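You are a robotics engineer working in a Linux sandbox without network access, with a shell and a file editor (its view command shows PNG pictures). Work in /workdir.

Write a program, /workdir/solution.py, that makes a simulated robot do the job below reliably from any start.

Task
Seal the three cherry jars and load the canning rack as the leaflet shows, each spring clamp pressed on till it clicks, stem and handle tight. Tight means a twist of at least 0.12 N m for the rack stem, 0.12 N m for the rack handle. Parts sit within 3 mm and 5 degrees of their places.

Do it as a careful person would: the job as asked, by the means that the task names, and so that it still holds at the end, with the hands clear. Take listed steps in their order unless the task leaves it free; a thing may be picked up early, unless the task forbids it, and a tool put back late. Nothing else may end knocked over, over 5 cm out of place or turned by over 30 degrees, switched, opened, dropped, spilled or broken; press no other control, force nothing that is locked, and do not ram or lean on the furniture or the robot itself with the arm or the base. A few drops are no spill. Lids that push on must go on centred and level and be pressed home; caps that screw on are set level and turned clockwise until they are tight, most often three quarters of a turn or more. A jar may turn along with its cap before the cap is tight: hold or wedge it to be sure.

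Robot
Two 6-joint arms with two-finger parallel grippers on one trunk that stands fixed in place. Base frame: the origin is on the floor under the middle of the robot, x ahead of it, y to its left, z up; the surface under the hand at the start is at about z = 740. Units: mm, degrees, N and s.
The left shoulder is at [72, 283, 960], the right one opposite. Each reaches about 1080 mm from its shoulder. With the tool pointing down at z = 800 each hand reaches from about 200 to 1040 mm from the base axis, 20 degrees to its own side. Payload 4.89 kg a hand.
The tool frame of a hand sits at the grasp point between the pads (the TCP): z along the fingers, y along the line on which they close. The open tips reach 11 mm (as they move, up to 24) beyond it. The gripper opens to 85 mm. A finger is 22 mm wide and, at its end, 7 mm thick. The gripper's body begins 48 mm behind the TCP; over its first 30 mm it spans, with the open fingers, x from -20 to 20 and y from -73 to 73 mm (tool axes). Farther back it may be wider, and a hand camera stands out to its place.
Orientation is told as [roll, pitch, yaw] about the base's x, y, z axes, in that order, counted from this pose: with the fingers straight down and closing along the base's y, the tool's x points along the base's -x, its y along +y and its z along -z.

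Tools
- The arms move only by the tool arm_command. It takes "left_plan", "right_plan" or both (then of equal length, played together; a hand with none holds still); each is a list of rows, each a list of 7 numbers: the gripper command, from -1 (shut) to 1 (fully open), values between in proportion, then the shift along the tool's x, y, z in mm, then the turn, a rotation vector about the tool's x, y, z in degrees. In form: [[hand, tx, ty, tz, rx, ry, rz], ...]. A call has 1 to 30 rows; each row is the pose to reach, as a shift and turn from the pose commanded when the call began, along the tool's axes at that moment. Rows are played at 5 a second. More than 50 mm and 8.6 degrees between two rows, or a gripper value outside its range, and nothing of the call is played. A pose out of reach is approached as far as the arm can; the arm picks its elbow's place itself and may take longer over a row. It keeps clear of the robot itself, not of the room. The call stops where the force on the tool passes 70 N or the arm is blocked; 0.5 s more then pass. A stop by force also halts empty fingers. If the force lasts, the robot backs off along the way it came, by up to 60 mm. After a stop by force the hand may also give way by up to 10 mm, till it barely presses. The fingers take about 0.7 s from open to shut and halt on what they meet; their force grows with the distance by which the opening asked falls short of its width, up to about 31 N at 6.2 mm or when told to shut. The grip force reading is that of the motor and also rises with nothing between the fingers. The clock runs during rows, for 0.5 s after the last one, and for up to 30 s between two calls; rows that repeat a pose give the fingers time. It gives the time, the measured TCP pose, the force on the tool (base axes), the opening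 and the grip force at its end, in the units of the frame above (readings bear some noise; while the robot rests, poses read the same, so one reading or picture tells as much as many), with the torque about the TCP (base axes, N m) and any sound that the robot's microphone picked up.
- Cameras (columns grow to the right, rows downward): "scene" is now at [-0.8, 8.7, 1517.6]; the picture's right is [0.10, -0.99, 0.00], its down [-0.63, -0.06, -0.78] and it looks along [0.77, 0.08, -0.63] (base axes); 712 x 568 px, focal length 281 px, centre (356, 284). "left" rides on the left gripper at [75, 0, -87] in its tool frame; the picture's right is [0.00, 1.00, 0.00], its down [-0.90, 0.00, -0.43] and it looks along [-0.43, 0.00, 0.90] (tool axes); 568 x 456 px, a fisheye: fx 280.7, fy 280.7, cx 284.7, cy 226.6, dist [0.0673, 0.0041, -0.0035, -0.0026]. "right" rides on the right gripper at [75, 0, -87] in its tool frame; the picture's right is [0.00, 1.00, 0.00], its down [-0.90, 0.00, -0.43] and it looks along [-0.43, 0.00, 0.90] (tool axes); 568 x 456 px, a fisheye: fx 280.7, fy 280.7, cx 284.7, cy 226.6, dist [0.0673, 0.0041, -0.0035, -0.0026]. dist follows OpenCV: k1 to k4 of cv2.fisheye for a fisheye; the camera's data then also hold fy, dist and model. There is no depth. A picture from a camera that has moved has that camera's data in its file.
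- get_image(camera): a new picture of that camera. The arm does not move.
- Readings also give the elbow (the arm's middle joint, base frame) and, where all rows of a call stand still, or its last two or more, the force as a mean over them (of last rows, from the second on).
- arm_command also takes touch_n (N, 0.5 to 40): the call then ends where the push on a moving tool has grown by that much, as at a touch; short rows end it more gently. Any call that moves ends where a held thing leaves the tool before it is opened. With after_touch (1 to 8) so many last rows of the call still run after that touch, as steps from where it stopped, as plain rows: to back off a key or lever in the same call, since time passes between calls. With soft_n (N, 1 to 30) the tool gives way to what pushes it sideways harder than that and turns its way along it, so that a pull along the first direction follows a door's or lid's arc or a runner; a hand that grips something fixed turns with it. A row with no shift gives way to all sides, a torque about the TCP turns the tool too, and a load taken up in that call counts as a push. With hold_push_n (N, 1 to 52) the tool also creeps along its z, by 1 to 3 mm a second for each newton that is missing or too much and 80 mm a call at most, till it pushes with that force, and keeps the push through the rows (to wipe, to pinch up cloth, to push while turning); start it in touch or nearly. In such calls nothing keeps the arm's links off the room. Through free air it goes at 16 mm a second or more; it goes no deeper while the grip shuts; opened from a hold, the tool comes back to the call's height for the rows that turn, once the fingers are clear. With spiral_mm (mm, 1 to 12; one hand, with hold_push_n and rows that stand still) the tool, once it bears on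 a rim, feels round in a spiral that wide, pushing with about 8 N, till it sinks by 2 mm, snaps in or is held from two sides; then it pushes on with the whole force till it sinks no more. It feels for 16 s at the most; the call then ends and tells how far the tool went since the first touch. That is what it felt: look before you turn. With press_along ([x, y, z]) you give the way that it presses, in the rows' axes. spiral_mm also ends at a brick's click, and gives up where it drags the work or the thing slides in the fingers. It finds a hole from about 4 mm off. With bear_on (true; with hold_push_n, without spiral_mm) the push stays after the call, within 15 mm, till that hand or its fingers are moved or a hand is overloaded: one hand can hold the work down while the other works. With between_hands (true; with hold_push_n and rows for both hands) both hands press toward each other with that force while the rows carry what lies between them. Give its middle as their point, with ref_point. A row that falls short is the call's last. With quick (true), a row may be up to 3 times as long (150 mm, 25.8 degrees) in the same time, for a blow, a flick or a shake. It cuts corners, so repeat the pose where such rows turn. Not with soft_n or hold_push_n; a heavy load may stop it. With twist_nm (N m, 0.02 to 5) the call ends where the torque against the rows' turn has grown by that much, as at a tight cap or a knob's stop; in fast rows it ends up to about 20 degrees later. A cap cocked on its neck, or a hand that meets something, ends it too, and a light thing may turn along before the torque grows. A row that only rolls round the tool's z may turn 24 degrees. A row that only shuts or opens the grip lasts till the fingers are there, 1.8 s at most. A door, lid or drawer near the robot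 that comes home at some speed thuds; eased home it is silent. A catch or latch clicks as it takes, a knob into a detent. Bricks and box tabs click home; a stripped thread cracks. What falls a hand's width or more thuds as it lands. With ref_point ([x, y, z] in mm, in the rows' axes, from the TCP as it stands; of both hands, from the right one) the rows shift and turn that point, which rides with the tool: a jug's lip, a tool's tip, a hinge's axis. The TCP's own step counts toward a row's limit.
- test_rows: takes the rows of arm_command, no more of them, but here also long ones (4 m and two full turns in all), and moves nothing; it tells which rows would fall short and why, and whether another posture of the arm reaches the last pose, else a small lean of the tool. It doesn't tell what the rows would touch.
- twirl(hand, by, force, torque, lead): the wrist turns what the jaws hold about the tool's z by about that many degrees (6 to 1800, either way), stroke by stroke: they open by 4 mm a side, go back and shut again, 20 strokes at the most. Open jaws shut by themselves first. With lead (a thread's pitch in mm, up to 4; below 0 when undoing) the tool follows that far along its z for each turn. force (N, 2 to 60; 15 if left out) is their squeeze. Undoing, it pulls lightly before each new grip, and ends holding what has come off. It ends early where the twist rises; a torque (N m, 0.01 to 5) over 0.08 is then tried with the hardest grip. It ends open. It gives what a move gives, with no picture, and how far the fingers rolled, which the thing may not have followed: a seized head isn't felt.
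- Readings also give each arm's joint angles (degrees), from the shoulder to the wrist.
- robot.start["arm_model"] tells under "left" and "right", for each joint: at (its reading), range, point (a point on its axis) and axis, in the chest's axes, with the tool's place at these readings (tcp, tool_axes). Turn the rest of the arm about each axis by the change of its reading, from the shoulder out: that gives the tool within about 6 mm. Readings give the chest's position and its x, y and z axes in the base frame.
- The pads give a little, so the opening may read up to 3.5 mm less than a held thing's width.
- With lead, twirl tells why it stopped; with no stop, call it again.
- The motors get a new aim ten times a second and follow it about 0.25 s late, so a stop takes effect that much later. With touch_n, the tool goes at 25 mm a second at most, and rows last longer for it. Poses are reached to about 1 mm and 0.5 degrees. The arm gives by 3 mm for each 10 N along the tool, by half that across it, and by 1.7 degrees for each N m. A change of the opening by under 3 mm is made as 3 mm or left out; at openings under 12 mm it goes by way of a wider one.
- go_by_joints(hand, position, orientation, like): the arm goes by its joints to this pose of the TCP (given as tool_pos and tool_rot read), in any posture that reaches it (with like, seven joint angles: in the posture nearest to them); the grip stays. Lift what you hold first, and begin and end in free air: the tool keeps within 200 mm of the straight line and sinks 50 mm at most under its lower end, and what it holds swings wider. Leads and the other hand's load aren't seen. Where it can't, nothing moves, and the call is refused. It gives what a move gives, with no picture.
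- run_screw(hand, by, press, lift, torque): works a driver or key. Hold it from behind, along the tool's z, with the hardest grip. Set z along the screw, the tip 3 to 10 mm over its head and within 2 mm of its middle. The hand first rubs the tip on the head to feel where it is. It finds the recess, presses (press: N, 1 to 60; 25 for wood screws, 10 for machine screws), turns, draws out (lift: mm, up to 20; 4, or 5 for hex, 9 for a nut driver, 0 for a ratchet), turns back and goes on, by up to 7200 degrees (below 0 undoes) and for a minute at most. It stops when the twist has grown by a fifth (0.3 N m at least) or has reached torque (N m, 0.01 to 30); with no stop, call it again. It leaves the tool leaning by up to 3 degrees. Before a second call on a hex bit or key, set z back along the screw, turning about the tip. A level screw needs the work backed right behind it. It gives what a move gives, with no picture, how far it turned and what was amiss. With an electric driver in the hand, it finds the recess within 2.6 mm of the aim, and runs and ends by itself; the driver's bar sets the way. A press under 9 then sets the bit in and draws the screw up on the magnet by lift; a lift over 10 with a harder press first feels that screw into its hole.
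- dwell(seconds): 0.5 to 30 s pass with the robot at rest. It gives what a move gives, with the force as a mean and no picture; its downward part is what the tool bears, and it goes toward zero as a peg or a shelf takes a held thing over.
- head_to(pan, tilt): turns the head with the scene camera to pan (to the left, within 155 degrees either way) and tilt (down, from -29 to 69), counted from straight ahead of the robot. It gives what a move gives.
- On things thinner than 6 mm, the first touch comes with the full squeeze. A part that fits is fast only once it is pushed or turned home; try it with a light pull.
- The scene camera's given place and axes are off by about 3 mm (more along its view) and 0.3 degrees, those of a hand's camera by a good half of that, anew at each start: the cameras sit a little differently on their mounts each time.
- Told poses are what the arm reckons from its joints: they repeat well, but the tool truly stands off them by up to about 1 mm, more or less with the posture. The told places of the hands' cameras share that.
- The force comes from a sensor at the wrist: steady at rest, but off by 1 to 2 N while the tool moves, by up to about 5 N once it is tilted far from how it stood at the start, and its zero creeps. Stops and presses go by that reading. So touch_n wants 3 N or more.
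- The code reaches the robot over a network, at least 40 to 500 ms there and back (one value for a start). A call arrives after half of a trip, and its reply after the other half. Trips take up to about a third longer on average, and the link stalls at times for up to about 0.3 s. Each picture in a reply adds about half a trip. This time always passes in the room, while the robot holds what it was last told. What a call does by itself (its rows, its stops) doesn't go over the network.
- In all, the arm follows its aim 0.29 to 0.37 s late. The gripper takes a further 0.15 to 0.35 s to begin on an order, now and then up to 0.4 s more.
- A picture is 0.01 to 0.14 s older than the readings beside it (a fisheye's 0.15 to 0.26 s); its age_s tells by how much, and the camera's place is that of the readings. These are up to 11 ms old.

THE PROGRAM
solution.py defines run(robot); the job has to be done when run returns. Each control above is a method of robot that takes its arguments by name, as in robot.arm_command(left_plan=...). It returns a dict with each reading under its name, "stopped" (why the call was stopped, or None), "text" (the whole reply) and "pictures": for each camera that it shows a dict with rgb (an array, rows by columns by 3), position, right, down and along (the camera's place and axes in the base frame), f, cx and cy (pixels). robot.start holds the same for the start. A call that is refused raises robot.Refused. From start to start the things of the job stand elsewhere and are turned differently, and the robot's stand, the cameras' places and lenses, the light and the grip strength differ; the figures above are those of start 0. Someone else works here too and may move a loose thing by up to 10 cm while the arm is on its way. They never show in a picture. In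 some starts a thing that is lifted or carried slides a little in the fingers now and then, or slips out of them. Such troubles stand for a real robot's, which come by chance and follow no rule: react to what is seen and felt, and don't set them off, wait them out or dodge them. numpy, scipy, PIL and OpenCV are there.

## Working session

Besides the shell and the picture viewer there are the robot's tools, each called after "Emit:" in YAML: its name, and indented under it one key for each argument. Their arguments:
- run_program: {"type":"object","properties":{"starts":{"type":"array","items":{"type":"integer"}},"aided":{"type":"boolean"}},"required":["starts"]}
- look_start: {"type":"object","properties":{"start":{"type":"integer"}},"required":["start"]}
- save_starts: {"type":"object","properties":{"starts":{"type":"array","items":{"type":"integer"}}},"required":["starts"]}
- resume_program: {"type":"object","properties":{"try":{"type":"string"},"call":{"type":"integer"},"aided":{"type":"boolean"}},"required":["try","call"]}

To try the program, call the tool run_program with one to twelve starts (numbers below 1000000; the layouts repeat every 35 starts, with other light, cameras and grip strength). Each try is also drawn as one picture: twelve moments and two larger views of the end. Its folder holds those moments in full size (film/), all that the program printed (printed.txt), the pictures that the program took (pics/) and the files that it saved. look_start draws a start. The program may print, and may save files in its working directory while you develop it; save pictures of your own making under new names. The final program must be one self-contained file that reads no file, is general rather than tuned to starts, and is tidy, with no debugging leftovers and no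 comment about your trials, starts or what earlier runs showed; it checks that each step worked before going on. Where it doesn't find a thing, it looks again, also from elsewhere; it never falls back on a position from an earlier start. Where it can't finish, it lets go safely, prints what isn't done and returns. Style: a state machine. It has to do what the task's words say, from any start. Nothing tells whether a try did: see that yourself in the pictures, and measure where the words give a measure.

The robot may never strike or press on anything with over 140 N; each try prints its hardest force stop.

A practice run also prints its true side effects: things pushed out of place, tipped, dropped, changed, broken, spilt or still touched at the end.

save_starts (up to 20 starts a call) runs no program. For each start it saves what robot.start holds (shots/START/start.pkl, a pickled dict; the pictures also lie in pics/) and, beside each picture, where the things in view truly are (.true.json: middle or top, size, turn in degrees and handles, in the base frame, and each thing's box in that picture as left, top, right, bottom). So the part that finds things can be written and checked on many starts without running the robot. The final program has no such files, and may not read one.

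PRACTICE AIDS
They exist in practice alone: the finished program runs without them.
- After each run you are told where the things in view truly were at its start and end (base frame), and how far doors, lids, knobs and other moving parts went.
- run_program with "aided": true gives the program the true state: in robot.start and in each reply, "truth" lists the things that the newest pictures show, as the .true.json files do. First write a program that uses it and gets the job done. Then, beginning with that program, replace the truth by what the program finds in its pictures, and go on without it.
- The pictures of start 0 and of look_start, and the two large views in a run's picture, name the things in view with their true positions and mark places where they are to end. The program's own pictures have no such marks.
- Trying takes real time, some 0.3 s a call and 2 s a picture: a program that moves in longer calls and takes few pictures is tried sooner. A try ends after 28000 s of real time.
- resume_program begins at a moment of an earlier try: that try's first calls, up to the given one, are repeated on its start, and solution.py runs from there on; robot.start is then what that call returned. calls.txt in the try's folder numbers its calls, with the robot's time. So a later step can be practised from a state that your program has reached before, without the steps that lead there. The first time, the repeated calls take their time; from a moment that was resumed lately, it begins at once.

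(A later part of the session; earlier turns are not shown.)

```bash
cd /workdir && ls && wc -l src/*
```

```text
__pycache__
dev
exp
flat.sh
lg.sh
mk.sh
pics
runs
shots
solution.py
solution_v6.py
src
src_v1
src_v2
src_v3
src_v4
src_v5
src_v6
src_v7
start0
tab.py
v
    83 src/10_head.py
   143 src/20_arm.py
   121 src/30_camera.py
   239 src/40_fit.py
   121 src/45_parts.py
    91 src/50_rack.py
   310 src/55_find.py
   200 src/60_plan.py
   399 src/70_bench.py
   456 src/80_job.py
  2163 total
```

```bash
cd /workdir && cat src/45_parts* && cat src/60_plan*
```

```text
# --------------------------------------------------------------------------- the parts' shapes

def solid(*profile):
    """Points on the surface of a turned part, close enough together for collision checks."""
    outline, _ = along([(radius, 0, z) for radius, z in profile], 3)
    stations = [(radius, z) for radius, _, z in outline] + list(profile)
    return np.vstack([circle(radius, z, max(1, round(radius * 1.8))) for radius, z in stations])


def filled(xs, ys, zs, spacing=3):
    return box(*(np.linspace(low, high, math.ceil((high - low) / spacing) + 1) for low, high in (xs, ys, zs)))


def make_jar():
    body = (24, 0), (26, 3), (26, 62)
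    contours = [Outline(lathe((24, 4), (24, 57)), dark_inside),
                Line(circle(18.5, 68), dark_inside, spacing=3, facing=Z),
                Outline(lathe(*body), any_edge, hidden_by=lathe((28, 63), (28, 66))),
                Outline(lathe((28, 63), (28, 66)), any_edge),
                Outline(lathe((21.5, 66), (21.5, 74)), any_edge, hidden_by=lathe((28, 63), (28, 66)))]
    skin = solid((0, 0), *body, (28, 63), (28, 66), (21.5, 66), (21.5, 74), (0, 74))
    holds = [Hold((0, 0, 64.5), 56, (19,), lean=20), Hold((0, 0, 33), 52, (16,), gap=9, mounts=False)]
    return Kind('jar', contours, skin, 35 * Z, holds, (0.3,))


def make_ring():
    rim = [at_height(28 * heading(angle), 2) for angle in np.linspace(11, 349, 36)]
    tab = [(27.5, -5, 2), (36, -5, 2), (36, 5, 2), (27.5, 5, 2)]
    contours = [Line(rim, orange_inside, closed=False), Line(circle(22.5, 2)[::-1], orange_inside),
                Line(tab, orange_inside, closed=False, spacing=1.2)]
    skin = np.vstack([solid((25, 0), (28, 0), (28, 2), (25, 2)), filled((28, 36), (-5, 5), (0, 2))])
    groping = dict(depths=(4.5, -0.3, -2.5, -5), gap=6, lean=20, gropes=True)
    holds = [Hold((43.5, 0, 1), 10, across=(Y,), **groping),
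             *(Hold(25 * way + Z, 6, across=(way,), mounts=False, **groping) for way in map(heading, range(60, 301, 30)))]
    return Kind('ring', contours, skin, 1 * Z, holds, (0.35,))


def make_lid():
    contours = [Outline(lathe((28, 0.5), (28, 10), count=36), faint_edge, spacing=2.5),
                Line(circle(21.75, 5.5), faint_edge, spacing=8)]
    holds = [Hold((0, 0, 6), 56, (3.5, 1.5), gap=6, lean=20), Hold((0, 0, 6), 56, (3, 1.5), gap=6, lean=61, mounts=False)]
    skin = solid((25, 0), (28, 0), (28, 11), (0, 11))
    return Kind('lid', contours, skin, 6 * Z, holds, (0.35,), pale=lathe((8, 8), (16, 8), (24, 8)))


def make_clamp():
    half = [(6, 26), (16, 33.5), (24, 33.5), (29.5, 27), (29.5, 9), (27.3, 6), (30, 0)]
    profile = np.array([(-x, 0, z) for x, z in half[::-1]] + [(x, 0, z) for x, z in half], float)
    contours = []
    for side in (Y, -Y):
        contours += [Line(profile + 7 * side, bright_line, closed=False, spacing=2, facing=side),
                     Line(profile + 7 * side, any_edge, closed=False, spacing=6, facing=-side),
                     Line(profile[3:-3] + 7 * side, any_edge, closed=False, spacing=2.5, facing=(Z, -Z))]
    contours += [Line([corner - 7 * Y, corner + 7 * Y], any_edge, closed=False, facing=(Z, -Z)) for corner in profile[3:-3]]
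    strip = np.vstack([along(profile, 2.5)[0], profile])
    lying = dict(depths=(5, 2.5, 0), gap=5, mounts=False, asides=(0, -2.5, 2.5))
    wedged = dict(lying, asides=(0, -2, 2, -3.5, 3.5), skews=(0, -8, 8, -15, 15))
    holds = [Hold((0, 0, 28), 14, (4, 1), (Y,), gap=6, lean=20),
             Hold((0, 0, 15), 60, (5, 2.5), (X,), gap=9, mounts=False),
             Hold((0, 0, 15), 60, across=(X,), **lying),
             Hold((0, 0, 28), 4.5, across=(Z,), lean=20, **lying),
             Hold((0, 0, 24), 60, across=(X,), **wedged),
             Hold((0, 0, 33), 60, across=(X,), lean=12, **lying),
             *(Hold((x, 0, 13), 3, across=(X,), lean=12, **lying) for x in (-28.5, 28.5)),
             *(Hold((x, 0, 17), 34, across=(unit(vec(-x, 0, 140)),), lean=12, **lying) for x in (-26, 26))]
    return Kind('clamp', contours, np.vstack([strip + y * Y for y in np.linspace(-7, 7, 5)]), 21 * Z, holds, (0.47, 0.34))


def make_wheel():
    contours = [Outline(lathe((60, 0), (60, 3.5), count=48), any_edge, spacing=6),
                Line(circle(49.5, 2, 48)[::-1], any_edge, spacing=8),
                Line(circle(12, 11.5), any_edge, spacing=3), Line(circle(4.2, 12), any_edge, spacing=2)]
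    spokes = []
    for angle in range(0, 360, 60):
        for side in (-2.5, 2.5):
            contours.append(Line(np.array([(17, side, 2.5), (46, side, 2.5)]) @ turn(Z, angle).T, any_edge, False, 6))
        spokes.append(filled((12, 50), (-2.5, 2.5), (0, 3.5)) @ turn(Z, angle).T)
    skin = np.vstack([solid((50, 0), (60, 0), (60, 3.5), (50, 3.5)), solid((12, 0), (12, 12), (4, 12)), *spokes])
    return Kind('wheel', contours, skin, 3 * Z, [Hold((0, 0, 8.5), 24, (3,), gap=6, lean=20)], (0.45,))


def make_handle():
    knob, neck = ((9.5, 11), (19.4, 18), (19.4, 29), (16.5, 32)), ((9, 0), (9, 12))
    contours = [Outline(lathe(*knob), dark_inside, 2.5, hidden_by=lathe(*neck)),
                Outline(lathe(*neck), dark_inside, 2, hidden_by=lathe(*knob))]
    holds = [Hold((0, 0, 23.5), 38, (9.5, 6), gap=7.5)]
    return Kind('handle', contours, solid((4, 0), neck[0], *knob, (0, 32)), 21 * Z, holds, (0.39,))


def make_stem():
    hexagon = np.vstack([circle(11.2, z, 6) for z in (52, 87)])
    thread, shaft = lathe((4, 87), (4, 107.5), count=12), lathe((7, 12), (7, 52))
    contours = [Outline(hexagon, dark_inside, 2, hidden_by=thread), Outline(thread, any_edge, 2.5, hidden_by=hexagon),
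                Outline(shaft, any_edge, 2.5, hidden_by=hexagon, aslant=40),
                Outline(lathe((8.7, 0), (8.7, 12)), any_edge, 1.5, hidden_by=shaft, aslant=40)]
    skin = solid((8.7, 0), (8.7, 12), (7, 12), (7, 52), (10.5, 52), (10.5, 87), (4, 87), (4, 108), (0, 108))
    holds = [Hold((0, 0, 69), 20, (16, 7), tuple(heading(angle) for angle in (30, 90, 150))),
             Hold((0, 0, 40), 14, (5, 2), lean=20, mounts=False)]
    return Kind('stem', contours, skin, 58 * Z, holds, (0.4,))


def make_board(blocks=()):
    def rectangle(x, y, length, width, z):
        return np.array([(x + a * length / 2, y + b * width / 2, z) for a, b in ((-1, -1), (1, -1), (1, 1), (-1, 1))])
    top = rectangle(0, 0, 299, 260, 8)
    contours = [Line(top, wood_inside, spacing=10)] + [Line(rectangle(x, 75, 27.5, 52, 33.5), any_edge) for x in blocks]
    return Kind('board', contours, top, 8 * Z)


BOARDS_FROM_EDGE, HALF_TABLE = 430, 587     # from between the boards to the table's near edge, and to its sides
BLOCKS_AT, SOCKET_AT = (-110, -55, 0), vec(100, 75, 8)
BOARD_FACE = filled((-150, 150), (-130, 130), (8, 8), 2)
RAILS = np.vstack([filled((x - 26, x + 26), (y - 3, y + 3), (16, 16), 2) for x in (-100, 0, 100) for y in (-13, 13)])
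HOLDERS = np.vstack([solid((13, 33.5), (0, 33.5)) + at_height(SOCKET_AT, 0),
                     *(filled((x - 14, x + 14), (49, 101), (33.5, 33.5)) for x in BLOCKS_AT)])

JAR, RING, LID, CLAMP = make_jar(), make_ring(), make_lid(), make_clamp()
WHEEL, HANDLE, STEM = make_wheel(), make_handle(), make_stem()
BOARD, PARTS_BOARD = make_board(), make_board(BLOCKS_AT)


# --------------------------------------------------------------------------- planning

@lru_cache(maxsize=None)
def finger_points(opening):
    tip, face = tip_reach(opening), opening / 2
    finger = np.vstack([filled((-11, 11), (face, face + 7.5), (tip - 12, tip)),
                        filled((-11, 11), (face, face + 14), (tip - 36, tip - 12), 5)])
    return np.vstack([finger, finger * (1, -1, 1)])


@lru_cache(maxsize=None)
def hand_points(opening):
    """The fingers' links, the gripper's body, its housing and its camera."""
    tip, face = tip_reach(opening), opening / 2
    links = np.vstack([filled((-17, 17), (face, face + reach), (tip - up, tip - up), 9)
                       for up, reach in ((32, 19), (41, 25), (50, 30), (59, 34))])
    knuckles = 64 + 9 * opening / OPEN
    return np.vstack([links, links * (1, -1, 1), filled((-20, 20), (-knuckles, knuckles), (-78, -48), 12),
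                      filled((-58, 40), (-42, 42), (-190, -78), 15), filled((55, 97), (-20, 20), (-120, -80), 12)])


TALLEST = TABLE + 128
LEANS = sorted({sign * lean for lean in (0, 6, 12, 20, 28, 35, 45, 55, 61) for sign in (1, -1)}, key=abs)
SLIDES = {JAR: 26, STEM: 26}    # how far the long parts can slide down and yet stay in the fingers
WRIST_BALL = lathe((0, -62), (22, -58), (42, -46), (56, -26), (62, 0), count=18)


def bulk_points(arm, p, R, opening):
    """The hand without its fingers, and the wrist, at a pose."""
    joints = p - 242 * R[:, 2], arm.wrist(p, R[:, 2])[0]
    return np.vstack([p + hand_points(opening) @ R.T, *(joint + WRIST_BALL for joint in joints)])


class Relief:
    """The height of whatever stands on the table, on a millimetre grid."""

    LOW, SHAPE = vec(250, -800), (1050, 1650)

    def __init__(self, things, boards=(), floor=TABLE):
        self.heights = np.full(self.SHAPE, floor, np.float32)
        self.widened = {}
        surfaces = [thing.place(thing.kind.skin) for thing in things]
        if boards:
            leaflet = filled((0, 200), (-225, 225), (0, 0), 2.5)
            leaflet[:, 2] = np.minimum(2 * leaflet[:, 0], 280)
            surfaces += [leaflet + (boards[0].p + boards[1].p) / 2 + 160 * X, boards[0].place(RAILS),
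                         boards[1].place(HOLDERS), *(board.place(BOARD_FACE) for board in boards)]
        for points in surfaces:
            np.maximum.at(self.heights, self.cells(points), points[:, 2])

    def cells(self, points):
        return tuple(np.clip(np.rint(points[:, :2] - self.LOW).astype(int), 0, np.array(self.SHAPE) - 1).T)

    def tops(self, points, margin):
        """The height of the tallest thing within a margin of each point."""
        if margin not in self.widened:
            disc = cv2.getStructuringElement(cv2.MORPH_ELLIPSE, (2 * margin + 1,) * 2)
            self.widened[margin] = cv2.dilate(self.heights, disc)
        return self.widened[margin][self.cells(points)]

    def headroom(self, points, margin):
        return float((points[:, 2] - self.tops(points, margin)).min())

    def room(self, arm, p, R, hold):
        """How far the fingers keep from other things as the hand comes down to a pose; 0 if it can't."""
        if not (arm.reaches(p, R, 6) and arm.reaches(p + 70 * Z, R)):
            return 0
        if self.headroom(bulk_points(arm, p, R, hold.opening), 8) < 4:
            return 0
        fingers = p + np.vstack([finger_points(hold.opening), finger_points(hold.width)]) @ R.T
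        return next((margin for margin in (8, 5, 3, 2) if self.headroom(fingers, margin) > 1.1), 0)


@dataclass
class Grip:
    """A pose of the tool for taking a part, and how the part then lies in the hand."""
    hold: Hold
    p: np.ndarray
    R: np.ndarray
    load: Thing
    cost: float
    further: float      # how much deeper the fingers may feel their way


def closing_ways(thing, hold):
    """Level directions in which the fingers may close, each with the part's direction that it lines up."""
    axis = thing.R[:, 2]
    if hold.across:
        ways = [sign * thing.R @ across for across in hold.across for sign in (1, -1)]
        return [(heading(bearing(way) + skew), way) for way in ways if abs(way[2]) < 0.55 for skew in hold.skews]
    first = bearing(axis) + 90 if 2 < thing.tilt < 178 else 0
    levels = [heading(first + angle) for angle in range(0, 360, 15)]
    return [(level, unit(level - axis * (level @ axis))) for level in levels if abs(level @ axis) < 0.25]


def tips_for(point, down, depth):
    """Where the middle of the fingertips is when their lowest edge is at a depth below a point between the pads."""
    sine, cosine = math.hypot(*down[:2]), -down[2]
    past = (depth - 11 * sine) / cosine
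    forward = max(0, 0.6 * depth * cosine - past) / sine if sine > 0.4 else 0
    return point + past * down + forward * unit(at_height(down, 0))


def rides_up(thing, point, R):
    """Whether fingers at the level of a thin part would ride up over it, as they do unless a corner of each leads."""
    along_pads = np.cross(R[:, 1], thing.R[:, 2])
    slant = R[:, 2] @ along_pads
    return abs(slant) < 0.15 or slant * (point - thing.middle) @ along_pads < -1


def grips(arm, thing, relief):
    """All the ways in which an arm can take a thing, best first."""
    found = []
    for rank, hold in enumerate(thing.kind.holds):
        point = thing.place(vec(*hold.point))
        for closing, way in closing_ways(thing, hold):
            R_held = swing(way, closing) @ thing.R
            held = Thing(thing.kind, point - R_held @ hold.point, R_held)
            for lean in LEANS:
                if abs(lean) > hold.lean:
                    break
                down = turn(closing, lean) @ -Z
                R = np.column_stack([np.cross(closing, down), closing, down])
                depths = hold.depths[:1] if hold.gropes and rides_up(held, point, R) else hold.depths
                for aside, (shallower, depth) in product(hold.asides, enumerate(depths)):
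                    p = tips_for(point, down, depth) - tip_reach(hold.width) * down
                    room = relief.room(arm, p + aside * closing, R, hold)
                    if room:
                        cost = (60 / room + 0.5 * abs(lean) + 2 * angle_between(way, closing) + 4 * rank + 8 * shallower
                                + 3 * abs(aside) + 0.03 * abs(arm.roll(p, R) - arm.roll(arm.p, arm.R)))
                        further = hold.gropes * (hold.depths[0] - depth)
                        found.append(Grip(hold, p + aside * closing, R, held.within(p, R), cost, further))
                        break
    return sorted(found, key=lambda grip: grip.cost)


def tool_for(load, goal):
    """The tool's pose at which what it holds has the goal's pose."""
    R = goal.R @ load.R.T
    return goal.p - R @ load.p, R


def stood_on(load, place, up):
    """Poses, at all yaws, in which a load rests on a place with this direction of its own pointing up."""
    R = swing(FINGERS_DOWN @ load.R @ up, Z) @ FINGERS_DOWN @ load.R
    thing = Thing(load.kind, np.zeros(3), R)
    thing = thing.moved(place - at_height(thing.middle, thing.place(thing.kind.skin)[:, 2].min()))
    return [thing.moved(0, turn(Z, yaw)) for yaw in range(0, 360, 20)]


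def lean_at(load, goal):
    return angle_between(tool_for(load, goal)[1][:, 2], -Z)


def best_goal(arm, load, hold, goals, relief):
    """That one of several poses to which a load is brought most easily; None if there is no room at any."""
    options = []
    for goal in goals:
        p, R = tool_for(load, goal)
        room = relief.room(arm, p, R, hold) if abs(R[2, 1]) < 0.2 and lean_at(load, goal) < 62 else 0
        if room:
            roll = arm.roll(p, R)
            cost = 60 / room + 0.03 * abs(roll - arm.roll(arm.p, arm.R)) + 0.1 * max(0, abs(roll) - 130)
            options.append((cost + 0.3 * lean_at(load, goal) + 0.1 * max(0, 900 - arm.wrist(p, R[:, 2])[0][2]), goal))
    return min(options, key=lambda option: option[0])[1] if options else None


def in_view(p, R, point):
    """Whether the hand's camera, at a pose of the tool, has a point well within its picture and clear of the fingers."""
    x, y, z = (point - p) @ R - CAMERA_ON_TOOL
    ahead, aside = math.degrees(math.atan2(x, z)), abs(math.degrees(math.atan2(y, math.hypot(x, z))))
    return -28 < ahead < 13 and aside < 42


def view_pose(arm, point, relief, distance, yaw=None):
    """A pose from which the hand's camera looks down on a point, near to a yaw if one is wanted."""
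    wanted = bearing(-arm.R[:, 0]) if yaw is None else yaw
    options = []
    for offset in range(-180, 180, 20):
        for lean in range(0, 40, 5):
            R = tool_axes(wanted + offset, lean, bearing(point - arm.base))
            p = point - distance * R @ vec(-0.14, 0, 0.99) - R @ CAMERA_ON_TOOL
            p = p + Z * max(0, 16 - relief.headroom(carried_points(arm, p, R), 14))
            if arm.reaches(p, R, 4):
                options.append((lean + 0.12 * abs(offset) + 0.1 * p[2] + 0.03 * abs(arm.roll(p, R)), p, R))
                break
    if not options:
        raise Failed(f'the {arm.side} camera cannot be brought over {np.round(point)}')
    return min(options, key=lambda option: option[0])[1:]


def carried_points(arm, p, R, opening=None):
    """All that moves with the tool, at a pose."""
    opening = round(arm.opening if opening is None else opening)
    points = [bulk_points(arm, p, R, opening), p + finger_points(opening) @ R.T]
    if arm.load:
        points.append(arm.load.carried_by(p, R).place(arm.load.kind.skin) - SLIDES.get(arm.load.kind, 0) * Z)
    return np.vstack(points)
```

```bash
cd /workdir && cat src/70_bench*
```

```text
# --------------------------------------------------------------------------- looking and handling

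STOCK = {'left': {JAR: 3, RING: 3, LID: 3}, 'right': {WHEEL: 1, HANDLE: 1, STEM: 1, CLAMP: 3}}
SWEEPS = (250, 0, 0), (200, 50, -50), (200, -20, 60)    # the camera's distance, and a shift of the views
HOVER, BESIDE_RACK = 65, 180
SHUT = Hold((0, 0, 0), 0, (), gap=0)


class Bench:
    """What is known of the things on the table, and the moves that look at them and handle them."""

    def __init__(self, robot):
        self.arms = self.left, self.right = Arm(robot, 'left'), Arm(robot, 'right')
        self.active = None
        self.boards, self.rack = [], None
        self.loose = []         # parts that are not in their places
        self.mounted = []       # parts in their places, in the rack's frame
        self.sweeps, self.rounds = Counter(), 0
        self.misgrips = Counter()
        self.blocked = []       # places where something was in the way of putting a part down

    # ---- what stands where

    def on_rack(self, kind=None):
        return [part.carried_by(self.rack.p, self.rack.R) for part in self.mounted if kind in (None, part.kind)]

    def note_mounted(self, part):
        """Notes a part as being on the rack, in place of what was known of it."""
        part = part.within(self.rack.p, self.rack.R)
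        same = [k for k, other in enumerate(self.mounted) if other.kind is part.kind and apart(other.p, part.p) < 25]
        if same:
            self.mounted[same[0]] = part
        else:
            self.mounted.append(part)

    def note_unmounted(self, part):
        part = part.within(self.rack.p, self.rack.R)
        self.mounted = [other for other in self.mounted if other.kind is not part.kind or apart(other.p, part.p) > 25]

    def forget(self, arm, thing):
        """Counts a part as missing, so that it is looked for anew, first of all where it was."""
        same = [other for other in self.loose if other.kind is thing.kind]
        self.loose.remove(min(same, key=lambda other: apart(other.middle, thing.middle)))
        arm.lost = thing.middle

    def missing(self, arm, kind):
        """How many parts of a kind are not accounted for."""
        return STOCK[arm.side][kind] - sum(thing.kind is kind for thing in self.mounted + self.loose)

    def relief(self, without=None):
        things = self.loose + ([self.rack] + self.on_rack() if self.rack else [])
        carried = {arm.load.kind for arm in self.arms if arm.load} & {RACK}
        things = [thing for thing in things if thing is not without and thing.kind not in carried]
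        return Relief(things, self.boards, TABLE if self.boards else TALLEST)

    def ground(self):
        return Ground(self.boards, [self.rack] + self.on_rack())

    def free_place(self, candidates, radius):
        """The first of some places on the bare table with enough room round it, or else the roomiest."""
        taken = np.vstack([thing.place(thing.kind.skin) for thing in self.loose + self.boards + [self.rack]
                           if thing is not self.rack or radius < 100] + self.blocked)
        return max(candidates, key=lambda place: min(radius, np.linalg.norm((taken - place)[:, :2], axis=1).min()))

    def spare_place(self, arm):
        """A place in front of an arm's board where a part can be put down and taken anew."""
        board = self.boards[arm is self.right]
        return self.free_place([board.p + vec(-x, y * arm.sign, 0) for x in (255, 290) for y in (0, 60, 120, -50)], 99)

    # ---- moving

    def use(self, arm):
        """Makes room for an arm by parking the other."""
        for other in self.arms:
            if other is not arm and self.active is not arm:
                self.park(other)
        self.active = arm

    def park(self, arm):
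        self.travel(arm, vec(420, 460 * arm.sign, 1000), tool_axes(0))

    def travel(self, arm, p, R, rest=0):
        """Goes to a pose, or as near over it as is free, high enough to clear all on the way.

        A load stays as low as it can; an empty hand also allows for things having been shifted.
        """
        relief = self.relief()
        poses = [(arm.p, arm.R)] + arm.line((arm.p, arm.R), (p, R), 15)
        far = not arm.load and (apart(arm.p, p) > 15 or angle_apart(arm.R, R) > 20)
        shiftable = [thing for thing in self.loose
                     if far and thing.kind is not STEM and any(apart(thing.p, q) < 220 for q, _ in poses)]
        floor = max([BOARD_TOP] + [thing.place(thing.kind.skin)[:, 2].max() for thing in shiftable]) + 10
        lowest, level = 0, 0
        for q, Q in poses:
            points = carried_points(arm, q, Q)
            lowest = q[2] + 14 - relief.headroom(points, 14)
            level = max(level, lowest, q[2] + floor - points[:, 2].min())
        p = at_height(p, max(p[2], lowest))
        if level > arm.p[2] + 2:
            arm.move(arm.within_reach(at_height(arm.p, level), arm.R))
        if level > p[2] + 2:
            arm.move(arm.within_reach(at_height(p, level), R), R)
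        arm.move(p, R, rest=rest)

    def set_jaws(self, arm, width):
        """Opens or shuts an empty hand, which first goes up if the fingers could meet something."""
        if arm.width != width:
            swept = np.vstack([carried_points(arm, arm.p, arm.R, opening) for opening in np.linspace(arm.opening, width, 4)])
            rise = 10 - self.relief().headroom(swept, 10)
            if rise > 2:
                arm.move(arm.within_reach(arm.p + rise * Z, arm.R))
            arm.jaws(width)

    def come_to_rack(self, arm, p, R):
        """Carries the load to the rack's side and up to a pose's height. Tells whether the rack is still in its place."""
        if apart(arm.p, self.rack.p) < BESIDE_RACK - 40:
            return True
        inward = unit(at_height(self.rack.p - arm.p, 0))
        beside = self.rack.p - BESIDE_RACK * inward
        turned = (turn(Z, angle) @ R for angle in sorted(range(-180, 180, 10), key=abs))
        q = at_height(beside, p[2])
        R = next((Q for Q in turned if in_view(q, Q, self.rack.p - 60 * inward) and arm.reaches(q, Q, 6)), R)
        self.travel(arm, at_height(beside, arm.p[2]), R)
        arm.move(at_height(beside, max(p[2], arm.p[2])), rest=2)
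        return shows_rack(arm.picture(), self.rack)

    # ---- looking

    def look(self, arm, point, distance=170, yaw=None):
        self.use(arm)
        self.travel(arm, *view_pose(arm, point, self.relief(), distance, yaw), rest=2)
        return arm.picture()

    def sweep(self, arm):
        """Pictures of an arm's side of the table, taken from other places each time."""
        distance, ahead, outward = SWEEPS[self.sweeps[arm] % len(SWEEPS)]
        self.sweeps[arm] += 1
        self.use(arm)
        self.set_jaws(arm, OPEN)
        xs = 470, 590, 710, 830, 930
        outer, inner = (470, 250) if arm is self.left else (-290, -70)
        points = [vec(x, outer, TABLE) for x in xs] + [vec(x, inner, TABLE) for x in xs[::-1]]
        return [self.look(arm, point + vec(ahead, outward * arm.sign, 0), distance, 0) for point in points]

    def look_round(self, arm, point, radius, count, distance):
        """Pictures from round about a point, taken from other places each time."""
        self.use(arm)
        self.set_jaws(arm, OPEN)
        self.rounds += 1
        return [self.look(arm, point + offset, distance) for offset in circle(radius, 0, count, 37 * self.rounds)]

    def side_of(self, arm):
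        x, y, _ = self.boards[arm is self.right].p
        ys = sorted((y + 280 * arm.sign, y - 400 * arm.sign))
        return vec(x - 370, ys[0]), vec(x + 275, ys[1])

    def take_stock(self, pictures):
        """Finds the parts on one arm's side."""
        arm = pictures[0].arm
        for kind, count in STOCK[arm.side].items():
            found = find(kind, count, pictures, self.ground(), self.loose + [self.rack], self.side_of(arm))
            self.loose += [thing for thing in found[:count] if thing.score > 1]

    def search(self, arm, kind):
        """Looks for missing parts: where one was lost, over the arm's side of the table, and round the rack."""
        distance = 200 if kind in (RING, LID, CLAMP) else 250
        lost, arm.lost = arm.lost, None
        if lost is not None:
            lost = at_height(lost, TABLE)
            self.pick_out(kind, self.look_round(arm, lost, 55, 4, distance), (lost - 170, lost + 170))
        if self.missing(arm, kind):
            self.pick_out(kind, self.sweep(arm), self.side_of(arm))
        if self.missing(arm, kind):
            middle = self.rack.p
            self.pick_out(kind, self.look_round(arm, middle, 110, 6, distance + 20), (middle - 330, middle + 330))

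    def pick_out(self, kind, pictures, area):
        """Notes those missing parts that the pictures show and two closer looks bear out."""
        arm = pictures[0].arm
        count = self.missing(arm, kind)
        for thing in find(kind, count, pictures, self.ground(), self.loose + self.on_rack(kind), area)[:count + 2]:
            if self.missing(arm, kind):
                self.loose.append(thing)
                closer = [self.look_closely(arm, thing), self.look_closely(arm, thing, 45 * arm.R[:, 1])]
                seen = self.look_anew(thing, closer)
                if seen is None or seen.score < 1:
                    self.loose.pop()

    def follow_rack(self, pictures, guess=None):
        """Brings the rack's pose up to date, and tells whether the pictures allowed that."""
        rack = fit_rack(pictures, guess or self.rack)
        if rack:
            self.rack = posed(RACK, at_height(rack.p, PLATE_TOP), self.rack.yaw + wrap(rack.yaw - self.rack.yaw, 120))
        return rack is not None

    def locate_rack(self, arm):
        """Finds the rack where it last was, or else round about. Returns the pictures that show it."""
        pictures = [self.look(arm, self.rack.p, 210)]
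        if self.follow_rack(pictures):
            return pictures
        for offsets in ([], [(-70, 0), (70, 0)], [(0, -90), (0, 90)]):
            pictures += [self.look(arm, self.rack.p + vec(x, y, 0), 280) for x, y in offsets]
            if self.follow_rack(pictures, spot_rack(pictures, self.rack.p - 240, self.rack.p + 240)):
                return pictures
        raise Failed('the rack is not to be seen')

    def calibrate(self, arm):
        """Finds how a hand's camera sits on its mount, from views of the rack's holes."""
        self.locate_rack(arm)
        views = (-150, 170), (-80, 200), (0, 150), (70, 200), (140, 160)
        pictures = [self.look(arm, self.rack.p + 25 * heading(2 * yaw), distance, yaw) for yaw, distance in views]
        if not fit_rack(pictures, self.rack, calibrate=True):
            raise Failed(f'the {arm.side} camera does not make out the rack')

    def inspect(self, arm, kind, skip):
        """Looks closely at a part of a kind, skipping some of the handiest, and searches anew if it is gone."""
        for _ in range(3):
            known = [thing for thing in self.loose if thing.kind is kind]
            if not known:
                break
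            known.sort(key=lambda thing: apart(thing.p, self.rack.p) + 200 * (thing.p[0] > self.boards[0].p[0] - 220))
            thing = known[0 if apart(known[0].middle, self.rack.p) < 150 and skip < 3 else skip % len(known)]
            pictures = [self.look_closely(arm, thing)]
            seen = self.look_anew(thing, pictures)
            if seen:
                return seen, pictures
            self.forget(arm, thing)
            self.search(arm, kind)
        raise Failed(f'no {kind.name} is to be found')

    def look_closely(self, arm, thing, aside=0.0):
        self.use(arm)
        self.set_jaws(arm, OPEN)
        return self.look(arm, thing.middle + aside, 190 if thing.kind in (JAR, STEM, WHEEL) else 160)

    def look_anew(self, thing, pictures):
        """Brings a loose thing's pose up to date. None if the newest picture does not show it there."""
        ground = self.ground()
        seen = max(refit(thing, pictures, ground, 8), examine(thing, pictures, ground), key=score_of)
        if agreement(seen, pictures[-1:]) < 0.85:
            return None
        self.loose[self.loose.index(thing)] = seen
        return seen

    # ---- taking and putting down

    def plan(self, arm, thing, goals, lean):
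        """A grip that brings a thing to one of the goals, or else nearer to that: upright, or to where there is room.

        Returns the grip, and the thing's own direction that is then to point up on the table (None for the goals).
        """
        relief = self.relief(without=thing)
        options = grips(arm, thing, relief)
        if thing.tilt < 4 or thing.kind in (STEM, RING):
            for grip in options:
                mounts = grip.hold.mounts and lean_at(grip.load, goals[0]) <= lean
                if mounts and best_goal(arm, grip.load, grip.hold, goals, relief):
                    return grip, None
        place = self.spare_place(arm)
        detour = 60 if thing.middle[0] > place[0] + 60 else 1000    # a part that lies in the open gains nothing by one
        ways = [(grip, up) for grip in options for up in sideways(grip.load) + [Z] * (thing.kind is not STEM)]
        leans = [angle_between(grip.load.R @ up, -Z) for grip, up in ways]
        costs = [grip.cost + 25 * self.misgrips[grip.hold] + detour * (up is not Z) for grip, up in ways]
        for drop, k in product((0, 6), np.argsort(np.add(costs, np.divide(leans, 2)))):
            grip, up = ways[k]
            if leans[k] < 58 and best_goal(arm, grip.load, grip.hold, stood_on(grip.load, place + drop * Z, up), relief):
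                return grip, up
        raise Failed(f'there is no room to take the {thing.kind.name}')

    def fetch(self, arm, kind, goals, lean, skip):
        """Takes a part so that it can go to one of the goals, putting it down and taking it anew if need be."""
        for _ in range(6):
            thing, pictures = self.inspect(arm, kind, skip)
            skip = 0
            between_jars = apart(thing.middle, self.rack.p) < 125 and thing.middle[2] < PLATE_TOP + 30
            if between_jars and not grips(arm, thing, self.relief(without=thing)):
                self.drag_out(arm, thing)
                continue
            try:
                up = self.take(arm, thing, pictures, goals, lean)
            finally:
                self.forget(arm, thing)
            if up is None:
                return
            self.put_aside(arm, up)
        raise Failed(f'the {kind.name} cannot be taken the right way')

    def take(self, arm, thing, pictures, goals, lean):
        """Hovers over a thing until a new picture leaves the plan as it is, and takes it. Returns the plan's direction."""
        name = thing.kind.name
        grip, up = self.plan(arm, thing, goals, lean)
        for _ in range(3):
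            self.hover(arm, grip)
            pictures.append(arm.picture())
            thing = self.look_anew(thing, pictures) or self.look_anew(thing, pictures + [self.look_closely(arm, thing)])
            if thing is None:
                raise Failed(f'the {name} is no longer where it was')
            last, (grip, up) = grip, self.plan(arm, thing, goals, lean)
            if grip.hold is last.hold and apart(grip.p, last.p) < 8 and angle_apart(grip.R, last.R) < 20:
                break
        try:
            self.grasp(arm, grip)
        except Failed:
            self.misgrips[grip.hold] += 1
            raise
        return up

    def drag_out(self, arm, thing):
        """Draws a part out from between the jars, under the tips of the shut fingers."""
        relief, skin = self.relief(without=thing), thing.place(thing.kind.skin)
        outward = unit(at_height(thing.middle - self.rack.p, 0))
        spots = sorted(skin, key=lambda spot: 0.15 * apart(spot, thing.middle + 8 * outward) - spot[2])[:120:4]
        turns = [tool_axes(bearing(outward) + yaw, lean, bearing(-outward)) for lean in (22, 30, 14, 38) for yaw in (0, 180)]
        poses = ((spot - 11 * unit(R[:, 0] * -R[2, 0]) - tip_reach(0) * R[:, 2], R) for spot in spots for R in turns)
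        p, R = next((pose for pose in poses if relief.room(arm, *pose, SHUT)), (None, None))
        if p is None:
            raise Failed(f'there is no room to reach the {thing.kind.name}')
        way = outward * max(25, 112 - apart(thing.middle, self.rack.p))
        self.set_jaws(arm, 0)
        self.travel(arm, p + HOVER * Z, R)
        if arm.feel_down(p + 10 * Z, R, 5, 5) or not arm.feel_down(p - 6 * Z, R):
            raise Failed(f'the fingers do not find the {thing.kind.name}')
        arm.play([(share * way @ R, np.zeros(3)) for share in np.arange(1, 21) / 20], hold_push_n=5)
        arm.move(arm.p + HOVER * Z, step=12)
        self.loose[self.loose.index(thing)] = thing.moved(way)

    def hover(self, arm, grip):
        self.set_jaws(arm, grip.hold.opening)
        self.travel(arm, grip.p + HOVER * Z, grip.R, rest=2)

    def grasp(self, arm, grip):
        """Comes straight down on a grip, shuts the fingers and lifts the thing off."""
        thing = grip.load.carried_by(grip.p, grip.R)
        name = thing.kind.name
        self.hover(arm, grip)
        if arm.feel_down(grip.p + 12 * Z, grip.R, 5, 5):
            raise Failed(f'the fingers met something on their way to the {name}')
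        outward = unit(at_height(grip.p - thing.middle, 0))
        for shift in (0, 0.8, 1.6) if thing.kind is RING else (0,):     # a ring's tab hardly stands out from the rails
            p = grip.p + shift * outward
            arm.line_up(at_height(p, arm.p[2]), grip.R, 0.3 if shift else 0.5)
            if not arm.feel_down(p - grip.further * Z, grip.R, 2, 3.5) or arm.p[2] < p[2] + 2:
                break
            arm.move(arm.p + 6 * Z)
        else:
            raise Failed(f'the fingers met something beside the {name}')
        arm.jaws(0)
        if not max(1, grip.hold.width - 4.5) < arm.opening < grip.hold.width + 5:
            raise Failed(f'the fingers did not close on the {name}')
        arm.load, arm.hold = thing.within(arm.p, arm.R), grip.hold
        arm.load.p[1] = grip.load.p[1]
        arm.move(arm.p + 30 * Z, step=6)

    def touch_down(self, arm, goals):
        """Brings the load down toward one of some poses on the table until it or a fingertip touches."""
        relief, name = self.relief(), arm.load.kind.name
        raised = ([goal.moved(rise * Z) for goal in goals] for rise in (0, 3, 8))
        goal = next(filter(None, (best_goal(arm, arm.load, arm.hold, poses, relief) for poses in raised)), None)
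        if goal is None:
            raise Failed(f'there is no room to put the {name} down')
        p, R = tool_for(arm.load, goal)
        early = 10 + SLIDES.get(arm.load.kind, 0)
        self.travel(arm, p + (early + 10) * Z, R)
        if arm.feel_down(p + early * Z, R, 5, 5) or not arm.feel_down(p - 12 * Z, R, 2, 3.5):
            self.blocked.append(goal.middle)
            raise Failed(f'the {name} does not meet the table where it should')
        return goal

    def put_aside(self, arm, up):
        """Puts the load down with this direction of its own pointing up; an upright stem goes back into its socket."""
        place = self.boards[1].place(SOCKET_AT) if arm.load.kind is STEM and up is Z else self.spare_place(arm)
        goal = self.touch_down(arm, stood_on(arm.load, place, up))
        self.release(arm)
        self.loose.append(goal)

    def measure_stem(self, arm):
        """Finds how the stem hangs in the fingers: how low by touching the table, and how slanted by a picture."""
        goal = self.touch_down(arm, stood_on(arm.load, self.spare_place(arm), Z))
        stem = Thing(STEM, at_height(goal.p, TABLE), goal.R).within(arm.p, arm.R)
        arm.move(arm.p + 25 * Z, step=10, rest=2)
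        stem, pictures, closing = stem.carried_by(arm.p, arm.R), [arm.picture()], arm.R[:, 1]
        axes = np.column_stack([np.cross(closing, Z), closing, Z])
        seen = max((fit(stem.moved(shift * axes[:, 0], turn(closing, slant)), pictures, (4, 0.3, 0.1, 1, 6, 1), 8, axes)
                    for shift in (-6, 0, 6) for slant in (-20, -10, 0, 10, 20)), key=score_of)
        arm.load = seen.within(arm.p, arm.R)

    def release(self, arm):
        arm.jaws(arm.hold.opening)
        arm.move(arm.p + 20 * Z, step=10)
        arm.move(arm.p + (HOVER - 20) * Z, rest=2)


def sideways(load):
    """A load's own directions that may point up when it is put on its side; a lid so that it then topples upright."""
    across = Y if load.kind is CLAMP else unit(np.cross(Z, load.R[1]))
    ups = [unit(way + 0.33 * Z) if load.kind is LID else way for way in (across, -across)]
    return [] if load.kind in (RING, WHEEL) else ups
```

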